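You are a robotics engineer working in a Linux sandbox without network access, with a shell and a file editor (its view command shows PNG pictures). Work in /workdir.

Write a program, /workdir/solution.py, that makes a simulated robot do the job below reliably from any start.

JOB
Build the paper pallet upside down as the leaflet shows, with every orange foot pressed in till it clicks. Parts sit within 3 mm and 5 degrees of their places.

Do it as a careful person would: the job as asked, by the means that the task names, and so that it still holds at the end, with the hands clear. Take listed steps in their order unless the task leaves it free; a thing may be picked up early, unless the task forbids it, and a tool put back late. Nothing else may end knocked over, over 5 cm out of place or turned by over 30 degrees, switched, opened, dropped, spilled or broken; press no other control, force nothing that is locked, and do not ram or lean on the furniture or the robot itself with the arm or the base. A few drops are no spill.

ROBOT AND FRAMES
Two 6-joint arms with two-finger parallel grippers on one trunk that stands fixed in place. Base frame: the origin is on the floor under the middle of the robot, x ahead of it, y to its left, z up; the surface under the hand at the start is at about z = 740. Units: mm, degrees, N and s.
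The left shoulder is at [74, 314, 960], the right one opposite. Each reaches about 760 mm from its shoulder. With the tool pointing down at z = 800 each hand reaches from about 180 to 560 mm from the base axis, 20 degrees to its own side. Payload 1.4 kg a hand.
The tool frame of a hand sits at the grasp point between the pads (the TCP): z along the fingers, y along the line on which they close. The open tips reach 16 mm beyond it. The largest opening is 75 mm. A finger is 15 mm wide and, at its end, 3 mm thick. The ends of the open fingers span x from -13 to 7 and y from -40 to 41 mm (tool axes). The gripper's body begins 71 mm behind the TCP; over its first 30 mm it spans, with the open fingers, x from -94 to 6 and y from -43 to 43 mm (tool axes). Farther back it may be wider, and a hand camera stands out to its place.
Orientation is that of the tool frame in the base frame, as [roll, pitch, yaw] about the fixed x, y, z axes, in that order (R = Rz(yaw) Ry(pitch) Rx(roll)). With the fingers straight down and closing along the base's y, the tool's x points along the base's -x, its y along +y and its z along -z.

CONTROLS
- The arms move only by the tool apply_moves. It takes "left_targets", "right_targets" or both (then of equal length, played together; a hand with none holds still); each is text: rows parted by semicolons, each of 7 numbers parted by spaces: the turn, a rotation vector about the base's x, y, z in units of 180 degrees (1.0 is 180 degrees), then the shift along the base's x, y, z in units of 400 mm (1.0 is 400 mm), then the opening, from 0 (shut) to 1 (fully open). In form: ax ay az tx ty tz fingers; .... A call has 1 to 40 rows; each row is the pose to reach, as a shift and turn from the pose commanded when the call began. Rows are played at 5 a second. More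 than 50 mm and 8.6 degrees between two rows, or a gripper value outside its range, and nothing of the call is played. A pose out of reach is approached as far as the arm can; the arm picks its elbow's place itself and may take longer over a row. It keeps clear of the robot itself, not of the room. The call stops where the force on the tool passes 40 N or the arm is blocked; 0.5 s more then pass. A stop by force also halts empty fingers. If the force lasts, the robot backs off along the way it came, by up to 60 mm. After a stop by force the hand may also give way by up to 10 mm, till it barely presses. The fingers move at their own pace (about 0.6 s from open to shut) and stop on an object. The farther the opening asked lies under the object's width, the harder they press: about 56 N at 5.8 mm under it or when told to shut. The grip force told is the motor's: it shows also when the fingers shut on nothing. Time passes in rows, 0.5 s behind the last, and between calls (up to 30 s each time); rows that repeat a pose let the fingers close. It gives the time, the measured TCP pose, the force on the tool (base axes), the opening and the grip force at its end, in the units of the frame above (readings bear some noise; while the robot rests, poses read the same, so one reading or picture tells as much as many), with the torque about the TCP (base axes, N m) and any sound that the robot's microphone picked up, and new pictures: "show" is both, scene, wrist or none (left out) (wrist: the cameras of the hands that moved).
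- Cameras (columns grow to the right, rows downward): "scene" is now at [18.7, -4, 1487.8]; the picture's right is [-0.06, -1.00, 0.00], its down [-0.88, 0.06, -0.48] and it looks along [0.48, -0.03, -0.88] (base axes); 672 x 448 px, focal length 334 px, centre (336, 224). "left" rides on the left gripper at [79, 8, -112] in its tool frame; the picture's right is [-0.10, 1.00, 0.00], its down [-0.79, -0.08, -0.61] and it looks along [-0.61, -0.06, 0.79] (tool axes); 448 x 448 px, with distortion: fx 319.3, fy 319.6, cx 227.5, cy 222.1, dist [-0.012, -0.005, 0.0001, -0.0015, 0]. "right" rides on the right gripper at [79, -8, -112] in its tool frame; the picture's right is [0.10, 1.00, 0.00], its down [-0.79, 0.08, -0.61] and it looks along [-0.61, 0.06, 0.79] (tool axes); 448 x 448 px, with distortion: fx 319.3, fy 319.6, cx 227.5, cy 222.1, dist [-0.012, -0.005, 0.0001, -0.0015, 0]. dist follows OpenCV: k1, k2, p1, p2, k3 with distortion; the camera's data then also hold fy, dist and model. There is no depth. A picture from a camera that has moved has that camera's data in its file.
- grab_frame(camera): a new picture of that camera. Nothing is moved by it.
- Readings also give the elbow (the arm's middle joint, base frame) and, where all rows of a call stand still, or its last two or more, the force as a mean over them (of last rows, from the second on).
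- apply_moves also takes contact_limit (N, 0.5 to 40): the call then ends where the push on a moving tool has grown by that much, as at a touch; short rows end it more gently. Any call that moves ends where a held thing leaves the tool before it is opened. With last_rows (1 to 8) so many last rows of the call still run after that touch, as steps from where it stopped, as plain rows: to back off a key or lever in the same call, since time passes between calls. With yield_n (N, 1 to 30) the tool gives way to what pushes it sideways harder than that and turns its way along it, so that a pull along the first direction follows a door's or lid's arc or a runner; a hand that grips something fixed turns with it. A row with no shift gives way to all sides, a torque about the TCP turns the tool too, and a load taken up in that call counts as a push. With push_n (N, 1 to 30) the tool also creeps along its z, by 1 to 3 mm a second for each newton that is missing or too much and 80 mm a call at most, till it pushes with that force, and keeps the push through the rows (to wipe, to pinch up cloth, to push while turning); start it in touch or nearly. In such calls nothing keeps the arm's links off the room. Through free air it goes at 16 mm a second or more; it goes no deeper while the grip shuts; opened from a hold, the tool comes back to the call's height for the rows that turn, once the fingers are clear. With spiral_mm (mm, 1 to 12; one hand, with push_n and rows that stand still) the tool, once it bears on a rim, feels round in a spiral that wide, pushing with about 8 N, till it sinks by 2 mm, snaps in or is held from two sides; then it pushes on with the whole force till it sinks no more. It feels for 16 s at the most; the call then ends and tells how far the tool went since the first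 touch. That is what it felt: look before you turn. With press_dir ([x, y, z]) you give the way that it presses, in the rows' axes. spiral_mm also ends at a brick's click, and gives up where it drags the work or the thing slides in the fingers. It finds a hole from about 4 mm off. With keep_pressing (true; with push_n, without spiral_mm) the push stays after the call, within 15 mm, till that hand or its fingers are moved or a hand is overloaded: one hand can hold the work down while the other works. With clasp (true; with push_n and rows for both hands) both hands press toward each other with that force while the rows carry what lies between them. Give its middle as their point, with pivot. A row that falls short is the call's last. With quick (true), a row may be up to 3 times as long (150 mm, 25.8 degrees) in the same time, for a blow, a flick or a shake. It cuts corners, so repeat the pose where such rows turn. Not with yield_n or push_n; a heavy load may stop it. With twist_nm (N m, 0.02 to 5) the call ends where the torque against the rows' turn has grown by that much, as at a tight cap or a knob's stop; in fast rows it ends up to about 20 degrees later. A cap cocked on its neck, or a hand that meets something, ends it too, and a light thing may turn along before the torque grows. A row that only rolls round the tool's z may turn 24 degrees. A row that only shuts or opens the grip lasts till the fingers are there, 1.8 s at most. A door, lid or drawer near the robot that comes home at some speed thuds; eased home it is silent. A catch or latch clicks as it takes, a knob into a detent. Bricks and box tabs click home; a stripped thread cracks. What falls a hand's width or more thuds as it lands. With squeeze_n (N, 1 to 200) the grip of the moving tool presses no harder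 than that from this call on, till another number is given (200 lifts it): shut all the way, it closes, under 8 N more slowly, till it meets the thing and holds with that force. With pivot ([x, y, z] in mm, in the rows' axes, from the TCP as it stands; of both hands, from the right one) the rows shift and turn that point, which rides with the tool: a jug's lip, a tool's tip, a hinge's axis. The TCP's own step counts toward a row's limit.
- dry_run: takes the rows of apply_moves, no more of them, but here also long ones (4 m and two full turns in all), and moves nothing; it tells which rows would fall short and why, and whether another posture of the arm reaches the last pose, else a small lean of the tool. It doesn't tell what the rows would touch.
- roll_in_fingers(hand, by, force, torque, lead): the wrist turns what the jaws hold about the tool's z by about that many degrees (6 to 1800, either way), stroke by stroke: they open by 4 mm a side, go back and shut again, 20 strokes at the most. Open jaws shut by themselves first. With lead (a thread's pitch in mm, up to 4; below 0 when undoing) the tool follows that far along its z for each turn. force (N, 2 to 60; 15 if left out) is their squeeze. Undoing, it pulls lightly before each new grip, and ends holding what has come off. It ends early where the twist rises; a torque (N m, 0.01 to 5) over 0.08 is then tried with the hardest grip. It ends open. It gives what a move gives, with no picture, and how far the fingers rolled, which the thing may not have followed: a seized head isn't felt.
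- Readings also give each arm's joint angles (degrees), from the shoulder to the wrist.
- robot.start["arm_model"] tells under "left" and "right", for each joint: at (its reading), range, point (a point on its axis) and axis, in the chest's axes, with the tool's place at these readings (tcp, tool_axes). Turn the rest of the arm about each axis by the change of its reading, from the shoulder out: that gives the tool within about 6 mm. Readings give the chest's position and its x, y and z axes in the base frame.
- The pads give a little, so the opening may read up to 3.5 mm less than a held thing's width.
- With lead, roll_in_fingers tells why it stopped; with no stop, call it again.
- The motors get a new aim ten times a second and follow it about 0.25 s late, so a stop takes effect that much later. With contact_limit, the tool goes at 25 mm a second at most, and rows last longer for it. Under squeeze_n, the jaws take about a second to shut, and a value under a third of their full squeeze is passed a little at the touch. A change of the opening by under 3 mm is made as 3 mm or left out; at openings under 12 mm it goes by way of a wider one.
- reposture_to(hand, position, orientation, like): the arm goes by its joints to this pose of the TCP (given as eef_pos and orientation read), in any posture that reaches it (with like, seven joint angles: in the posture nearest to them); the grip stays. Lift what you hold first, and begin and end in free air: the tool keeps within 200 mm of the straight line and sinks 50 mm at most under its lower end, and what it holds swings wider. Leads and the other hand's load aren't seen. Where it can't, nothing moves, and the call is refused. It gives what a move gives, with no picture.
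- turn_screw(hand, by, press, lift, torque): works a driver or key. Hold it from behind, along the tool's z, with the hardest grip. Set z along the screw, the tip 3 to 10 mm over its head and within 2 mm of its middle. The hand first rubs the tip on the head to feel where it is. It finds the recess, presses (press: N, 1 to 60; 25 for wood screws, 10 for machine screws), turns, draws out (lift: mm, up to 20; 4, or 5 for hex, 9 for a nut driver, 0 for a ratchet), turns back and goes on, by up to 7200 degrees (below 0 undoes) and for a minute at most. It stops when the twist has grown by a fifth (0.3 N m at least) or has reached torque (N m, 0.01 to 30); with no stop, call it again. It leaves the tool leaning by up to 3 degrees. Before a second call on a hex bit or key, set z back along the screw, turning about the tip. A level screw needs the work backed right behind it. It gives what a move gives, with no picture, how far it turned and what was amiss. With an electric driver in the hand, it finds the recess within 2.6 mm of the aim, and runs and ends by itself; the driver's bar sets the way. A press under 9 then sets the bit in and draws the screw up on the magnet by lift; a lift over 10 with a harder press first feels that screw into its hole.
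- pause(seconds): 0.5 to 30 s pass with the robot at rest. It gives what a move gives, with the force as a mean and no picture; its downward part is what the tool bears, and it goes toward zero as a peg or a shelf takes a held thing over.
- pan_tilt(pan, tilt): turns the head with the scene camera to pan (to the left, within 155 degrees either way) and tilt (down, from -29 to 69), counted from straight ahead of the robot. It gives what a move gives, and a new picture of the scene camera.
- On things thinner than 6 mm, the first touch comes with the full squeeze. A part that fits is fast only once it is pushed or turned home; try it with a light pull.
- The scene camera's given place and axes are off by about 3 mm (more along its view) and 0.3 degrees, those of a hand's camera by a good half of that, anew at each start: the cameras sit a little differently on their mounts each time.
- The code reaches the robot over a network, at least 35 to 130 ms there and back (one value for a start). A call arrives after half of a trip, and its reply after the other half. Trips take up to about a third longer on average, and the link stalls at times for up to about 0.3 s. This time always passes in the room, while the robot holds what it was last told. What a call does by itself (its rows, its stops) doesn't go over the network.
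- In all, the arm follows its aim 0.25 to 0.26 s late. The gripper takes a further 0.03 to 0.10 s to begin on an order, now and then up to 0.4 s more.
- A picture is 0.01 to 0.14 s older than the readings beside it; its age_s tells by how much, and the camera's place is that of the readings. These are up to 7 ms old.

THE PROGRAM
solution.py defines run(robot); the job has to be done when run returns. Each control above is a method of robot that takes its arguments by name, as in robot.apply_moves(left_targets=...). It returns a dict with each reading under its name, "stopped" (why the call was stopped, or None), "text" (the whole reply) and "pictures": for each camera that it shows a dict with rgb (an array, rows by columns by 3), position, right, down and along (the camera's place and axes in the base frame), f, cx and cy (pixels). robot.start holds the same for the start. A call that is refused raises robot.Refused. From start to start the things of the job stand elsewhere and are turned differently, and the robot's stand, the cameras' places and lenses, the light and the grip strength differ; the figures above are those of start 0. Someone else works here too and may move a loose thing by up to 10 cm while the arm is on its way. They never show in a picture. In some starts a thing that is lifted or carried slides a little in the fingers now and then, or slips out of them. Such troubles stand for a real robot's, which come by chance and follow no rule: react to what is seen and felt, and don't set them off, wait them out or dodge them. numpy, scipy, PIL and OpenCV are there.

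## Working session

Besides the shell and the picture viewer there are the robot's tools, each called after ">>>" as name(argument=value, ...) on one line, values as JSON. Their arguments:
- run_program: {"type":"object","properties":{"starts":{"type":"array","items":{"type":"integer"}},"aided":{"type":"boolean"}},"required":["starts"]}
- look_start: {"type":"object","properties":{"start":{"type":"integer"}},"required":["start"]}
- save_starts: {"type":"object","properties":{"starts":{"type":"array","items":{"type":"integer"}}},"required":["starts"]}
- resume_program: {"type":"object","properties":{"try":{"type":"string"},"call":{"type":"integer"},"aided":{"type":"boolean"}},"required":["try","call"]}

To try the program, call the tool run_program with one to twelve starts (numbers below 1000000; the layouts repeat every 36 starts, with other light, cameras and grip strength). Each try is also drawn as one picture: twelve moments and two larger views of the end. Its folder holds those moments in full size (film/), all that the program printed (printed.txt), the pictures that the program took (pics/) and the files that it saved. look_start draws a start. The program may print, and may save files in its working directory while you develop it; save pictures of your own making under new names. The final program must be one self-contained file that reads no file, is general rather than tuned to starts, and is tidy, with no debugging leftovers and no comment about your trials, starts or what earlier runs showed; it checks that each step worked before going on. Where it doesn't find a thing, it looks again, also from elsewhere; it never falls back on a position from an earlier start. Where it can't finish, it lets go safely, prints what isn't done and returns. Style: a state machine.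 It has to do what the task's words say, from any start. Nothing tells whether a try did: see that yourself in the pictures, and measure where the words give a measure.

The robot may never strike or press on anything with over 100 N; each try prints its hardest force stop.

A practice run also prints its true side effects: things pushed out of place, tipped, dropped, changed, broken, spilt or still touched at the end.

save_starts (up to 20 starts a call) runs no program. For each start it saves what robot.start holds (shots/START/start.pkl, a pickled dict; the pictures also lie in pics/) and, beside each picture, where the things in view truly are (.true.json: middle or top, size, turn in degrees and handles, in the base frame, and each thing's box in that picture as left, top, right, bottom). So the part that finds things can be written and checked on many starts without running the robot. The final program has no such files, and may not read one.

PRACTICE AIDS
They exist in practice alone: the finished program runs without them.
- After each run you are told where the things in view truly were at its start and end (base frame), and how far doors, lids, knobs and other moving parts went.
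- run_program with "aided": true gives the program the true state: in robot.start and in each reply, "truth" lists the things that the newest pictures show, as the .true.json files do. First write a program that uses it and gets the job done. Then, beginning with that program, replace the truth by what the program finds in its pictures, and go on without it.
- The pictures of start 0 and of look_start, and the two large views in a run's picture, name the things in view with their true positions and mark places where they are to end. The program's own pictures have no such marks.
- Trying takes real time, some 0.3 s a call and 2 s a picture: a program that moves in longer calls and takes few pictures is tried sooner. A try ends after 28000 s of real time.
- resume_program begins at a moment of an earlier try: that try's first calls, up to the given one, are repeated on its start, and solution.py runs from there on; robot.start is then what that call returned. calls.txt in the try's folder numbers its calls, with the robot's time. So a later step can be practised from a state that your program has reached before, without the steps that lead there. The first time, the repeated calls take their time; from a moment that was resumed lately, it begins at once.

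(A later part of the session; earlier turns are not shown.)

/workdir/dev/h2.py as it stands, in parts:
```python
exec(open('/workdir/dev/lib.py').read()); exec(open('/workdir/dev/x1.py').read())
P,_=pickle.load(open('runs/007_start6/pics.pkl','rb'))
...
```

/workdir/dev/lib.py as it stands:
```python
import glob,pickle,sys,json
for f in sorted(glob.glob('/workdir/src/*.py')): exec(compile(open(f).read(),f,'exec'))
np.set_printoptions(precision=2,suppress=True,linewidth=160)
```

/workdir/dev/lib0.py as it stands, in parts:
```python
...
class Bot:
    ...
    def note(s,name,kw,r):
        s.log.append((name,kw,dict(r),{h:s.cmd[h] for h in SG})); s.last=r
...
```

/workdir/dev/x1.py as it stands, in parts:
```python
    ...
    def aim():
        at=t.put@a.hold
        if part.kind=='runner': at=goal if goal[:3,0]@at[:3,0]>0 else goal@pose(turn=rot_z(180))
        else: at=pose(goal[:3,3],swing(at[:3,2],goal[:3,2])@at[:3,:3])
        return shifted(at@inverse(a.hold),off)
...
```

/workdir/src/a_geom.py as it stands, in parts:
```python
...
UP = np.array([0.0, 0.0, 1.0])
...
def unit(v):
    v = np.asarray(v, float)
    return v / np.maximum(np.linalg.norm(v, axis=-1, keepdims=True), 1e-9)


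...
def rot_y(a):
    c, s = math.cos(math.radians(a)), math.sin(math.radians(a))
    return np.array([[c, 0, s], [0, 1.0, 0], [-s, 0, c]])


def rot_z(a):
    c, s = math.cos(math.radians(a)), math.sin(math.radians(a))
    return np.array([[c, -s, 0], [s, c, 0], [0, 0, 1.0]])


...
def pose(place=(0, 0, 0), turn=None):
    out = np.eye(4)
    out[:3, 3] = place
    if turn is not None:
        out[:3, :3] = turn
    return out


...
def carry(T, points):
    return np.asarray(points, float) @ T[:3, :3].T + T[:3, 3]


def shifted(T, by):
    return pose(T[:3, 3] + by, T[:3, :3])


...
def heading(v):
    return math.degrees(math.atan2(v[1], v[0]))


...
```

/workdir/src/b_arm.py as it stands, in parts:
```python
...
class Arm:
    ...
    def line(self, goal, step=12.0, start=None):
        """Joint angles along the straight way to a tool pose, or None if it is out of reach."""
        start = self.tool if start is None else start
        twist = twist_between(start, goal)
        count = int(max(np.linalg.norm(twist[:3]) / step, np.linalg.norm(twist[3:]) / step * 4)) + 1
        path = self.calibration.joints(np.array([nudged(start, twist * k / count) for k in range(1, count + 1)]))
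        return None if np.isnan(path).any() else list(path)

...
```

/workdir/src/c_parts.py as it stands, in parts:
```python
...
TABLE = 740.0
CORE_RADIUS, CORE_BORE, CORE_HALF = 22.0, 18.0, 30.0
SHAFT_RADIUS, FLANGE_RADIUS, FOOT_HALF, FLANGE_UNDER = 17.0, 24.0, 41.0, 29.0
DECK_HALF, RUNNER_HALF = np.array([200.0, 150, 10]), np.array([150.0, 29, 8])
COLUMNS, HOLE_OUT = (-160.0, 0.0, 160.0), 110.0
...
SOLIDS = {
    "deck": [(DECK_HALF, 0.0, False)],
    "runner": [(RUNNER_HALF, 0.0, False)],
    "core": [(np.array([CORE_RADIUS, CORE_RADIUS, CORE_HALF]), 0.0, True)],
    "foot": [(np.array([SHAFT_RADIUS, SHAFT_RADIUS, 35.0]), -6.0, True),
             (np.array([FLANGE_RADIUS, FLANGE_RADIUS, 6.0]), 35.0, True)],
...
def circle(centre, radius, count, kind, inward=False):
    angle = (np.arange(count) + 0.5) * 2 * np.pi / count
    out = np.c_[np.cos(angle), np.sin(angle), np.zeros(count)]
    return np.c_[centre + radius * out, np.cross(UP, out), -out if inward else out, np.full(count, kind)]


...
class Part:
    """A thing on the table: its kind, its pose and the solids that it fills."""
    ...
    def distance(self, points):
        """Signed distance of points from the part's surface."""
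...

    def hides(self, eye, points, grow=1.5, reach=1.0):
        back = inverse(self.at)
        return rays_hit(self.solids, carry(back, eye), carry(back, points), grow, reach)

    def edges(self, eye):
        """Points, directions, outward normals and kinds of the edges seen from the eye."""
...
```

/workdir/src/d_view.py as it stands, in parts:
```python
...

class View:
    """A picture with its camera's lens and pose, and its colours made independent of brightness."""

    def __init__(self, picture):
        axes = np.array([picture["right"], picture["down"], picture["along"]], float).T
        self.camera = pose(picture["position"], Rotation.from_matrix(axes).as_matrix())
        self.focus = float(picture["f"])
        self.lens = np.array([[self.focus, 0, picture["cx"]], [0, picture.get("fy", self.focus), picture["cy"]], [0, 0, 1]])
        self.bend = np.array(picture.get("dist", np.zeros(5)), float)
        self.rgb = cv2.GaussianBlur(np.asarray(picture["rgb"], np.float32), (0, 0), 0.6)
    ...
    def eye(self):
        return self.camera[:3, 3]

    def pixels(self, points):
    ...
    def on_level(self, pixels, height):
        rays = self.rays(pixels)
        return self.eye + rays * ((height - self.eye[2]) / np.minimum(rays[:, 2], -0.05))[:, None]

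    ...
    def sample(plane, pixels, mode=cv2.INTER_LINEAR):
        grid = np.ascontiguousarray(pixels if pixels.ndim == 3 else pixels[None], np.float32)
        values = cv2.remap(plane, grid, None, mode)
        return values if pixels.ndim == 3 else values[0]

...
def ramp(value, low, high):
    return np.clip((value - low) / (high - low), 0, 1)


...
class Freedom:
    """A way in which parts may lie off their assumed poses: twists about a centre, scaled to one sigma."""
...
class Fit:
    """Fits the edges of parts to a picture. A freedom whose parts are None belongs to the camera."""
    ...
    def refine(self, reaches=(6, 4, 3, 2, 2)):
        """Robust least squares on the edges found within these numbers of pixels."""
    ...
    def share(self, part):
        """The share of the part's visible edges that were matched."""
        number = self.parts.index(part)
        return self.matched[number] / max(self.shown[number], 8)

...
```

```bash
cd /workdir && cat > dev/p1.py <<'EOF'
import pickle,numpy as np,cv2
D=pickle.load(open('runs/013_start6/steps.pkl','rb'))
im=np.full((6*190,1500,3),255,np.uint8)
for j in range(6):
    n=len(D)//2
    for half in (0,1):
        d=D[half*n:half*n+n]; aim=np.array([x[2][j] for x in d]); q=np.array([x[3][j] for x in d]); X=half*750+np.arange(n)*8+4; y0=j*190+95
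        for g in (-1,0,1): cv2.line(im,(half*750,y0-g*50),(half*750+745,y0-g*50),(220,220,220),1)
        cv2.polylines(im,[np.c_[X,y0-(aim-aim[0])*15].astype(np.int32)],False,(0,160,0),1)
        cv2.polylines(im,[np.c_[X,y0-(aim-q)*50].astype(np.int32)],False,(0,0,255),1)
        for x,y in zip(X,y0-(aim-q)*50): cv2.circle(im,(int(x),int(y)),2,(0,0,255),-1)
cv2.imwrite('dev/a.png',im)
EOF
python dev/p1.py
```

```text
(no output)
```

View /workdir/dev/a.png

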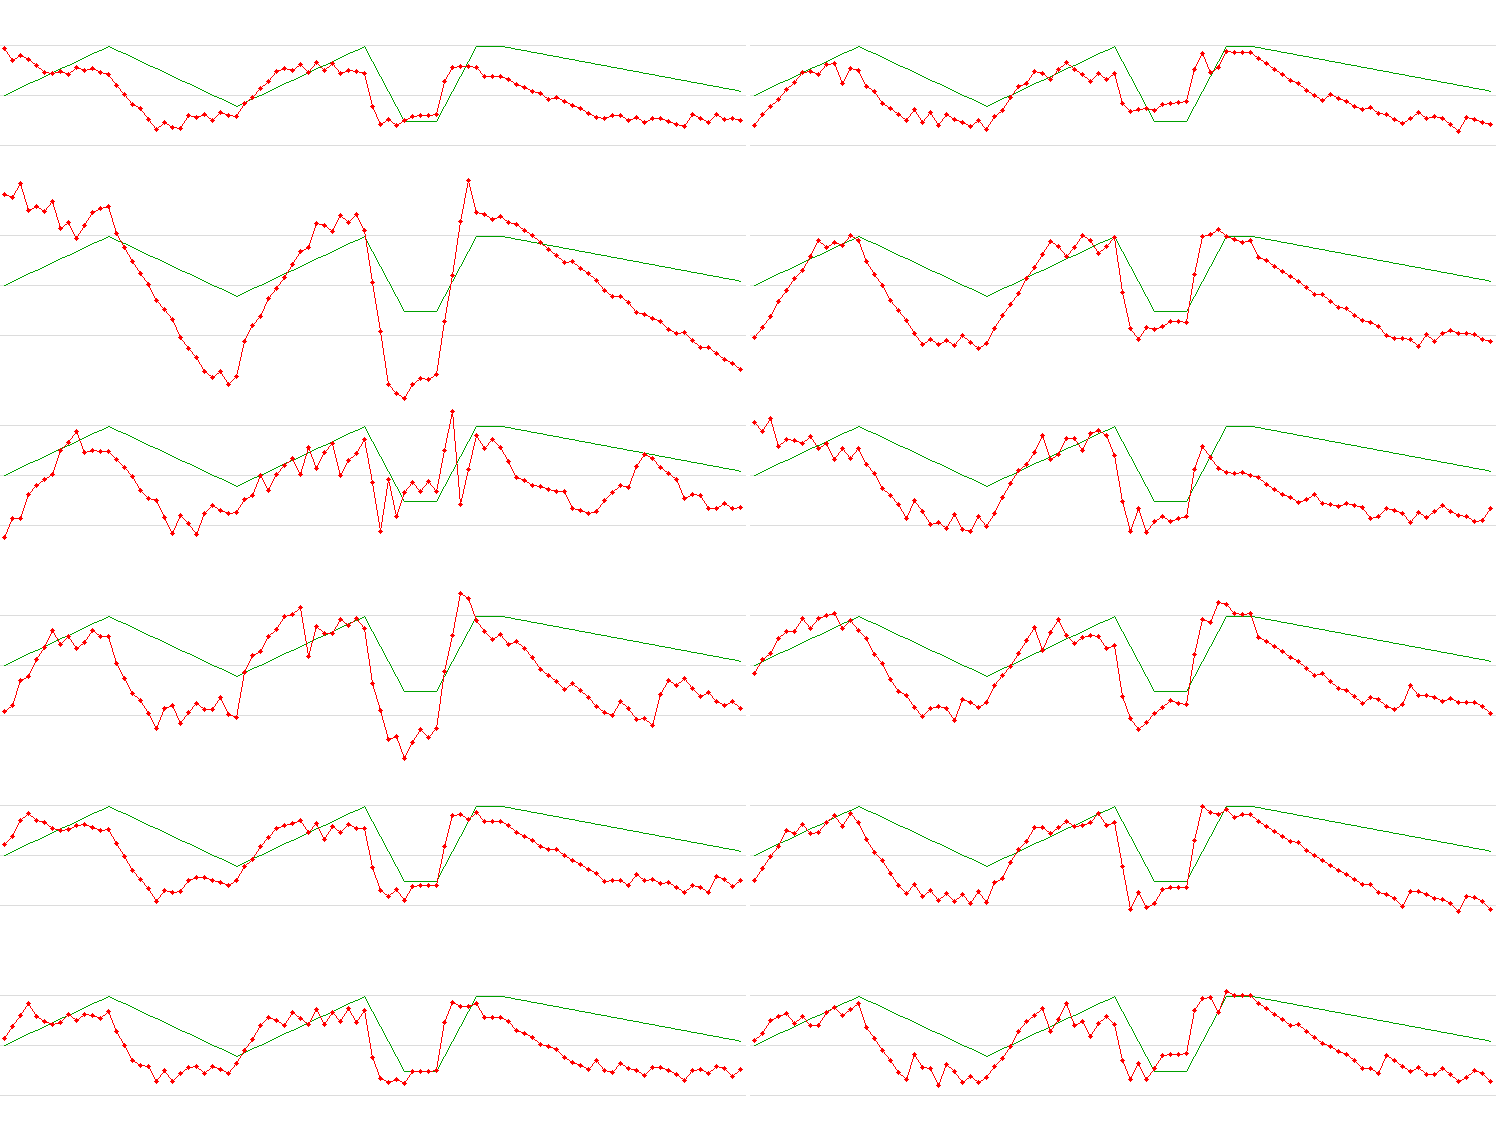

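```bash
cd /workdir && python - <<'EOF'
s=open('src/c_parts.py').read()
s=s.replace('''    def hides(self, eye''','''    def hulls(self):
        """For each solid, points whose convex hull it is."""
        out = []
        for half, height, is_round in self.solids:
            ring = circle(0, 1, 16, 0)[:, :2] if is_round else np.array([[1, 1], [1, -1], [-1, 1], [-1, -1]])
            points = np.array([(x, y, z) for x, y in ring for z in (-1, 1)]) * half + height * UP
            out.append(carry(self.at, points))
        return out

    def hides(self, eye''')
open('src/c_parts.py','w').write(s)
s=open('src/d_view.py').read()
s=s.replace('''class View:
''','''def paint(plane, pixels, value):
    """Fills the convex hull of these pixels."""
    cv2.fillConvexPoly(plane, cv2.convexHull(np.round(pixels * 8).astype(np.int32)), value, shift=3)


class View:
''')
open('src/d_view.py','w').write(s)
EOF
cat > src/f_survey.py <<'EOF'


# ------------------------------------------------------------------ survey

COUNTS = {"deck": 1, "runner": 3, "core": 6, "foot": 6}
FOOT_LYING_TILT, FOOT_LYING_HEIGHT = 84.1, 21.0


def resting_poses(kind, place):
    """The ways in which a part can rest on a level surface at this place, each with how unusual it is."""
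    def poses(height, tilt, headings, odd=0.0):
        return [(pose(place + height * UP, rot_z(h) @ rot_y(tilt)), odd) for h in headings]

    if kind == "core":
        return poses(CORE_HALF, 0, [0]) + poses(CORE_RADIUS, 90, range(0, 180, 15), 0.12)
    if kind == "foot":
        return (poses(FOOT_LYING_HEIGHT, FOOT_LYING_TILT, range(0, 360, 12))
                + poses(FOOT_HALF, 0, [0]) + poses(FOOT_HALF, 180, [0], 0.05))
    return poses(SOLIDS[kind][0][0][2], 0, range(0, 180, 3))


def level_grid(middle, half, pitch):
    steps = np.arange(-round(half / pitch), round(half / pitch) + 1) * pitch
    x, y = np.meshgrid(steps, steps)
    return middle + np.dstack([x, y, 0 * x])


class Survey:
    """Finds the parts in one picture: outlines are matched with the colours, then fitted to the edges."""

    def __init__(self, view):
        self.view = view
        self.card = ramp(view.warmth, 0.02, 0.26)
        self.orange = ramp(view.redness, 0.44, 0.58)
        self.table = self._table()

    def _table(self):
        """The pixels within the outline of the blue table top."""
        view = self.view
        near = np.zeros_like(view.free)
        paint(near, view.pixels(np.array([(x, y, TABLE) for x in (140, 1150) for y in (-950, 950)])), 1)
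        blue = cv2.morphologyEx((view.warmth < -0.1).astype(np.uint8) & near, cv2.MORPH_OPEN, np.ones((3, 3)))
        outlines = cv2.findContours(blue, cv2.RETR_EXTERNAL, cv2.CHAIN_APPROX_SIMPLE)[0]
        table = np.zeros_like(view.free)
        if outlines:
            paint(table, max(outlines, key=cv2.contourArea)[:, 0], 1)
        return table & view.free

    def leaflet(self):
        """The leaflet, from the line along which its white margin meets the table."""
        view = self.view
        paper = (view.warmth > -0.03) & (view.warmth < 0.3) & (view.light > np.median(view.light[self.table > 0]) + 0.3)
        paper = cv2.morphologyEx(paper.astype(np.uint8) & self.table, cv2.MORPH_OPEN, np.ones((2, 2)))
        outlines = cv2.findContours(paper, cv2.RETR_EXTERNAL, cv2.CHAIN_APPROX_SIMPLE)[0]
        if not outlines:
            return None
        hull = max((cv2.convexHull(outline) for outline in outlines), key=cv2.contourArea)
        corners = view.on_level(cv2.approxPolyDP(hull, 2.5, True)[:, 0], TABLE)
        sides = [(a, b) for a, b in zip(corners, np.roll(corners, 1, axis=0)) if abs(a[1] - b[1]) > 200]
        if not sides:
            return None
        a, b = min(sides, key=lambda side: side[0][0] + side[1][0])
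        back = unit(np.cross(b - a, UP)) * np.sign(b[1] - a[1])
        half = np.array([45, np.linalg.norm(b - a) / 2 + 12, 145])
        return Part("leaflet", pose((a + b) / 2 + 40 * back + half[2] * UP, rot_z(heading(back))), [(half, 0.0, False)])

    def evidence(self, kind, known):
        """Per pixel: 1 where it looks like an unknown part of this kind, -1 where it can't be one."""
        view, looks = self.view, self.orange if kind == "foot" else self.card * (1 - self.orange)
        evidence = (2 * looks - 1 + (self.orange if kind != "foot" else 0)) * self.table
        for part in sorted(known, key=lambda part: part.kind != "deck"):
            covered = np.zeros_like(view.free)
            for hull in part.hulls():
                paint(covered, view.pixels(hull), 1)
            covered = cv2.dilate(covered, np.ones((3, 3))) > 0
            if part.kind == "deck" and kind != "foot":
                evidence[covered] = self._against_deck(kind, part, covered)[covered]
            elif part.kind == kind or kind != "foot" or part.kind == "leaflet":
                evidence[covered] = -0.15
            elif part.kind == "core":
                evidence[covered] = np.maximum(evidence[covered], -0.3)
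        return evidence.astype(np.float32)

    def _against_deck(self, kind, deck, covered):
        view = self.view
        duller = ramp(np.median(view.redness[covered]) - view.redness, 0.02, 0.09)
        lighter = view.light - np.median(view.light[covered])
        looks = duller * (ramp(lighter, 0.0, 0.2) if kind == "runner" else ramp(-lighter, 0.05, 0.3))
        evidence = 1.8 * looks - 0.8
        marks = np.zeros_like(view.free)
        for x in COLUMNS:
            for y in (-HOLE_OUT, HOLE_OUT):
                paint(marks, view.pixels(carry(deck.at, circle(np.array([x, y, DECK_HALF[2]]), 27, 12, 0)[:, :3])), 1)
        top = np.zeros_like(view.free)
        paint(top, view.pixels(deck.hulls()[0][1::2]), 1)
        return np.where((marks > 0) | (cv2.erode(top, np.ones((3, 3))) == 0), -0.1, evidence)

    def match(self, kind, evidence, place, reach):
        """The resting part near this place whose outline covers the evidence best, and how well."""
        view, solids = self.view, SOLIDS[kind]
        size = np.linalg.norm(solids[0][0]) + 45
        pitch, level = size / 45, place + solids[0][0].min() * UP
        patch = view.sample(evidence, view.pixels(level_grid(level, size + reach, pitch)))
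        best = (-np.inf, None)
        for at, odd in resting_poses(kind, place):
            shape = np.zeros((91, 91), np.float32)
            for hull in Part(kind, at).hulls():
                cast = view.eye + (hull - view.eye) * ((level[2] - view.eye[2]) / (hull[:, 2:] - view.eye[2]))
                paint(shape, (cast - level)[:, :2] / pitch + 45, 1)
            scores = cv2.matchTemplate(patch, shape, cv2.TM_CCORR)
            _, top, _, spot = cv2.minMaxLoc(scores)
            area = top * pitch ** 2 * (1 - odd)
            if area > best[0]:
                shift = (np.array(spot) - (len(scores) - 1) / 2) * pitch
                best = (area, Part(kind, shifted(at, np.r_[shift, 0])), top / shape.sum())
        return best[1:]

    def find(self, kind, known):
        """The likeliest part of this kind besides the known things, or None."""
        view, evidence = self.view, self.evidence(kind, known)
        thickness = cv2.distanceTransform((cv2.GaussianBlur(evidence, (0, 0), 1.2) > 0.1).astype(np.uint8), cv2.DIST_L2, 3)
        for _ in range(6):
            _, thickest, _, seed = cv2.minMaxLoc(thickness)
            if thickest < 1.5:
                return None
            place = view.on_level([seed], TABLE + 22)[0] - 22 * UP
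            for deck in known:
                if deck.kind == "deck" and deck.distance(view.on_level([seed], TABLE + 42)[0] - 30 * UP) < 0:
                    place = view.on_level([seed], TABLE + 42)[0] - 22 * UP
            part, cover = self.match(kind, evidence, place, 0.8 * np.linalg.norm(SOLIDS[kind][0][0]) + 15)
            fit = Fit(view, [part], [Freedom.level([part], 4, 4)], known).refine((3, 2, 2))
            self.last = cover, fit.share(part)
            if cover > 0.35 and fit.share(part) > 0.4:
                return part
            cv2.circle(thickness, seed, int(thickest) + 5, 0, -1)
        return None
EOF
cat > dev/s1.py <<'EOF'
exec(open('/workdir/dev/lib.py').read()); import time
D=pickle.load(open('data/scenes.pkl','rb')); out={}; ims=[]
def draw(im,v,parts,sc):
    for p in parts:
        for h in p.hulls(): cv2.polylines(im,[cv2.convexHull(((v.pixels(h)+.5)*sc*8).astype(np.int32))],True,(0,255,0),1,cv2.LINE_AA,3)
show=[int(a) for a in sys.argv[1:]]
for s in show or range(36):
    t0=time.time(); v=View(D[s]['pic']); S=Survey(v); lf=S.leaflet(); W=[lf] if lf else []; note=[]
    for k in ('deck','foot','runner','core'):
        for i in range(COUNTS[k]+(k!='deck')):
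            p=S.find(k,W)
            if p is None:
                if i<COUNTS[k]: note.append('MISS '+k)
                break
            if i==COUNTS[k]: note.append('extra %s %s %s'%(k,p.place.round(),np.array(S.last))); break
            if min(S.last)<.62: note.append('%s%s'%(k,np.array(S.last)))
            W.append(p)
    E=[]
    for t in D[s]['truth']:
        k=t['name'][7:]; c=[p for p in W if p.kind==k]
        if c: E.append(min((p.place-t['centre'] for p in c),key=np.linalg.norm))
    E=np.array(E); m=np.median(E,0)
    print(s,'%.1fs'%(time.time()-t0),lf and (lf.place[:2].round(),round(heading(lf.at[:3,0])),round(lf.solids[0][0][1])),m,'max %.1f'%np.linalg.norm(E-m,axis=1).max(),*note)
    out[s]=[(p.kind,p.at,p.solids) for p in W]
    if show:
        im=cv2.resize(D[s]['pic']['rgb'][:,:,::-1],None,fx=2,fy=2,interpolation=cv2.INTER_CUBIC); draw(im,v,W,2); ims.append(im[100:700,150:1050])
if show:
    if len(ims)%2: ims.append(ims[0]*0)
    cv2.imwrite('dev/a.png',np.vstack([np.hstack(ims[i:i+2]) for i in range(0,len(ims),2)]))
else: pickle.dump(out,open('data/worlds.pkl','wb'))
EOF
python dev/s1.py | sed 's/  */ /g;s/array//g'
```

```text
0 1.6s (([742., -44.]), 6, 204) [ 7.94 -1.51 0. ] max 79.8 foot[0.58 1. ] foot[0.56 1. ] foot[0.55 1. ] foot[0.55 0.95] MISS foot
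1 1.3s (([789., 6.]), -1, 225) [11.9 7.5 0. ] max 12.0 foot[0.49 0.96] foot[0.58 1. ]
2 1.2s (([759., 115.]), -1, 222) [-0.17 -6.66 0. ] max 5.8 foot[0.49 1. ] foot[0.58 0.99] foot[0.51 1. ] foot[0.59 0.96] foot[0.45 0.78] foot[0.59 0.87]
3 1.4s (([713., 100.]), -10, 220) [-1.14 -5.24 0. ] max 162.0 foot[0.84 0.46] foot[0.51 0.85] foot[0.53 1. ] foot[0.46 0.7 ] MISS foot core[0.56 0.76] core[0.59 0.74] core[0.53 0.84] core[0.54 0.75] core[0.52 0.85] core[0.54 0.74]
4 1.3s (([804., 84.]), -3, 223) [ 7.32 -2.18 0. ] max 4.0 foot[0.59 1. ] foot[0.59 1. ] foot[0.42 1. ] foot[0.49 1. ] foot[0.54 0.62] core[0.49 0.96]
5 1.7s (([700., 91.]), 1, 219) [5.49 3.43 0. ] max 107.8 foot[0.52 1. ] foot[0.51 1. ] foot[0.41 1. ] foot[0.44 0.96] foot[0.55 0.99] MISS foot core[0.58 0.78]
6 1.4s (([718., 88.]), 5, 198) [-1.02 5.61 0. ] max 4.2 foot[0.59 1. ] foot[0.57 1. ] foot[0.58 1. ]
7 1.5s (([756., -80.]), 11, 214) [1.11 0.1 0. ] max 47.8 foot[0.39 1. ] foot[0.39 1. ] foot[0.42 1. ] foot[0.41 1. ] foot[0.76 0.54] MISS foot core[0.58 0.79] core[0.6 0.74] core[0.55 0.72] core[0.58 0.73] core[0.57 0.74] core[0.61 0.75]
8 1.3s (([843., 73.]), -2, 221) [3.26 5.76 0. ] max 3.4 foot[0.62 1. ] foot[0.57 1. ] foot[0.59 1. ] foot[0.44 0.97]
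9 1.3s (([701., 64.]), -5, 223) [ 9.22 -2.31 0. ] max 4.4 foot[0.62 1. ] foot[0.61 1. ] foot[0.58 1. ] foot[0.54 1. ] foot[0.59 1. ] foot[0.53 0.85]
10 1.3s (([786., -9.]), 5, 221) [ 1.33 -1.12 0. ] max 3.2 foot[0.62 1. ] foot[0.57 1. ] foot[0.58 1. ] foot[0.61 1. ] foot[0.57 1. ] foot[0.6 0.92]
11 1.3s (([750., 60.]), 0, 221) [-2.14 2.96 0. ] max 25.4 foot[0.57 0.62] foot[0.49 1. ] foot[0.55 0.99] foot[0.4 0.93] foot[0.5 0.93] core[0.6 0.75]
12 1.3s (([735., 165.]), 0, 222) [1.36 2.54 0. ] max 3.3 foot[0.59 1. ] foot[0.61 1. ] foot[0.5 1. ] foot[0.54 1. ] foot[0.53 1. ] foot[0.56 0.61]
13 1.4s (([795., 125.]), 1, 224) [4.18 5.22 0. ] max 44.2 foot[0.72 0.43] foot[0.56 0.94] MISS foot
14 1.7s (([803., 24.]), -4, 223) [3.35 5.28 0. ] max 3.9 foot[0.48 1. ] foot[0.5 1. ] foot[0.49 1. ] foot[0.46 1. ] foot[0.52 1. ] foot[0.52 0.94]
15 1.3s (([744., 15.]), 2, 221) [ 2.51 -6.74 0. ] max 8.5 foot[0.54 0.99] foot[0.54 1. ] foot[0.58 0.99] foot[0.38 0.92] foot[0.61 0.89]
16 1.3s (([746., 52.]), -3, 223) [5.86 6.1 0. ] max 28.1 foot[0.55 0.72] foot[0.59 1. ] foot[0.61 0.96] foot[0.49 1. ] foot[0.55 0.99] foot[0.56 0.94]
17 1.4s (([741., 148.]), 4, 220) [-1.67 -3.49 0. ] max 36.1 foot[0.82 0.44] foot[0.56 1. ] foot[0.48 1. ] foot[0.48 0.95] foot[0.44 1. ] MISS foot
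18 1.6s (([792., -91.]), 12, 221) [-0.19 -1.45 0. ] max 1.7 foot[0.57 1. ] foot[0.54 1. ] foot[0.53 1. ] foot[0.47 1. ] foot[0.55 1. ] foot[0.52 1. ] core[0.6 0.76]
19 1.5s (([797., 71.]), 4, 223) [ 0.95 -2.43 0. ] max 6.2 foot[0.54 1. ] foot[0.61 1. ]
20 1.5s (([720., 19.]), 0, 224) [ 3.63 -6.62 0. ] max 2.1 foot[0.58 1. ] foot[0.57 1. ] foot[0.61 0.96] extra foot [ 516. -745. 761.] [0.39 0.44]
21 1.7s (([706., 43.]), 2, 222) [4.73 2.03 0. ] max 2.5 foot[0.57 1. ] foot[0.57 0.93] core[0.59 0.85]
22 1.2s (([738., 21.]), 1, 224) [ 6.43 -0.39 0. ] max 23.7 foot[0.59 1. ] foot[0.58 1. ] foot[0.58 1. ] foot[0.53 0.89] foot[0.59 0.89]
23 2.0s (([739., 30.]), 2, 219) [-4.25 6.54 0. ] max 118.6 foot[0.44 1. ] foot[0.44 1. ] foot[0.46 0.64] foot[0.39 0.61] foot[0.38 0.59] MISS foot core[0.62 0.98] core[0.62 0.81]
24 1.3s (([719., 64.]), -1, 221) [3.15 4.71 0. ] max 3.5 foot[0.52 1. ] foot[0.57 0.99] foot[0.55 1. ] foot[0.55 1. ]
25 1.6s (([691., 114.]), 3, 222) [-0.94 4.08 0. ] max 36.4 foot[0.89 0.52] foot[0.58 1. ] foot[0.56 1. ] foot[0.6 1. ] MISS foot
26 1.6s (([755., -75.]), 2, 221) [1.24 3.79 0. ] max 54.3 foot[0.83 0.59] foot[0.6 1. ] MISS foot core[0.6 0.77]
27 1.4s (([696., 50.]), -2, 221) [1.1 0.82 0. ] max 4.4 foot[0.6 0.97] foot[0.61 1. ]
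28 1.4s (([801., 163.]), -2, 220) [4.38 2.26 0. ] max 61.0 foot[0.52 0.53] foot[0.44 1. ] foot[0.48 1. ] foot[0.49 1. ] foot[0.39 0.9 ] MISS foot core[0.6 0.93]
29 1.8s (([683., -82.]), 0, 225) [1.64 5.65 0. ] max 106.6 foot[0.5 1. ] foot[0.59 0.94] foot[0.55 1. ] foot[0.55 1. ] foot[0.54 1. ] MISS runner core[1. 0.42]
30 1.7s (([742., 77.]), 1, 222) [-1.7 1.52 0. ] max 48.8 foot[0.91 0.59] foot[0.46 0.47] MISS foot
31 1.3s (([757., 3.]), 1, 222) [2.2 1.62 0. ] max 2.7 foot[0.57 1. ] foot[0.58 1. ]
32 1.2s None [ 39.23 -159.23 0. ] max 156.0 deck[0.56 0.46] MISS foot MISS runner MISS core
33 1.3s (([786., 86.]), 0, 221) [1.52 4.45 0. ] max 69.3 foot[0.46 1. ] foot[0.46 0.95] foot[0.45 1. ] foot[0.44 0.96] MISS foot runner[0.42 0.81] runner[0.38 0.82] core[0.6 0.81] core[0.61 0.9 ] core[0.54 0.89] core[0.57 0.82] core[0.59 0.88] core[0.52 0.69]
34 1.3s (([751., 121.]), 3, 224) [4.57 5.21 0. ] max 28.5 foot[0.52 0.96] foot[0.55 1. ] foot[0.53 0.96] foot[0.57 1. ] foot[0.48 1. ] foot[0.51 1. ]
35 1.3s (([773., 203.]), -1, 220) [-5.28 -4.35 0. ] max 33.7 foot[0.59 1. ] foot[0.56 1. ] foot[0.76 0.53] foot[0.54 1. ] foot[0.58 0.93] foot[0.41 0.52]
```

```bash
cd /workdir && cat > dev/s2.py <<'EOF'
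exec(open('/workdir/dev/lib.py').read())
D=pickle.load(open('data/scenes.pkl','rb')); ims=[]
for s in (0,7,23,32,33,13):
    v=View(D[s]['pic']); c=(slice(90,310),slice(110,410))
    a=D[s]['pic']['rgb'][:,:,::-1][c]; f=lambda x,lo,hi: cv2.applyColorMap((ramp(x,lo,hi)*255).astype(np.uint8),cv2.COLORMAP_TURBO)
    ims.append(np.vstack([a,f(v.redness[c],0,1),f(v.warmth[c],-.5,1.5),f(v.rgb[c][...,0]/(v.rgb[c].sum(2)+10),.2,.7)]))
cv2.imwrite('dev/a.png',np.hstack(ims))
R=[]
for s in range(36):
    v=View(D[s]['pic']); row=[]
    for k in ('deck','runner','core','foot'):
        px=v.pixels(np.array([t['centre'] for t in D[s]['truth'] if t['name'][7:]==k])+([[0,0,0]] if k!='deck' else [[30,0,0],[-40,50,0],[60,-50,0]]))
        row+=[np.median(v.sample(v.redness,px)),np.median(v.sample(v.warmth,px))]
    m=v.warmth[100:300,150:500]; row+=[np.median(v.redness[100:300,150:500][m<-.05]),np.median(m[m<-.05])]
    R.append(row)
R=np.array(R); print('deck runner core foot table (redness,warmth)'); print(R.min(0),np.median(R,0),R.max(0),sep='\n')
EOF
python dev/s2.py
```

```text
deck runner core foot table (redness,warmth)
[ 0.27  0.69  0.12  0.43  0.15  0.38  0.6   1.22 -0.25 -0.47]
[ 0.33  0.8   0.19  0.54  0.24  0.61  0.68  1.43 -0.18 -0.36]
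[ 0.39  0.89  0.26  0.64  0.31  0.71  0.75  1.58 -0.13 -0.29]
```

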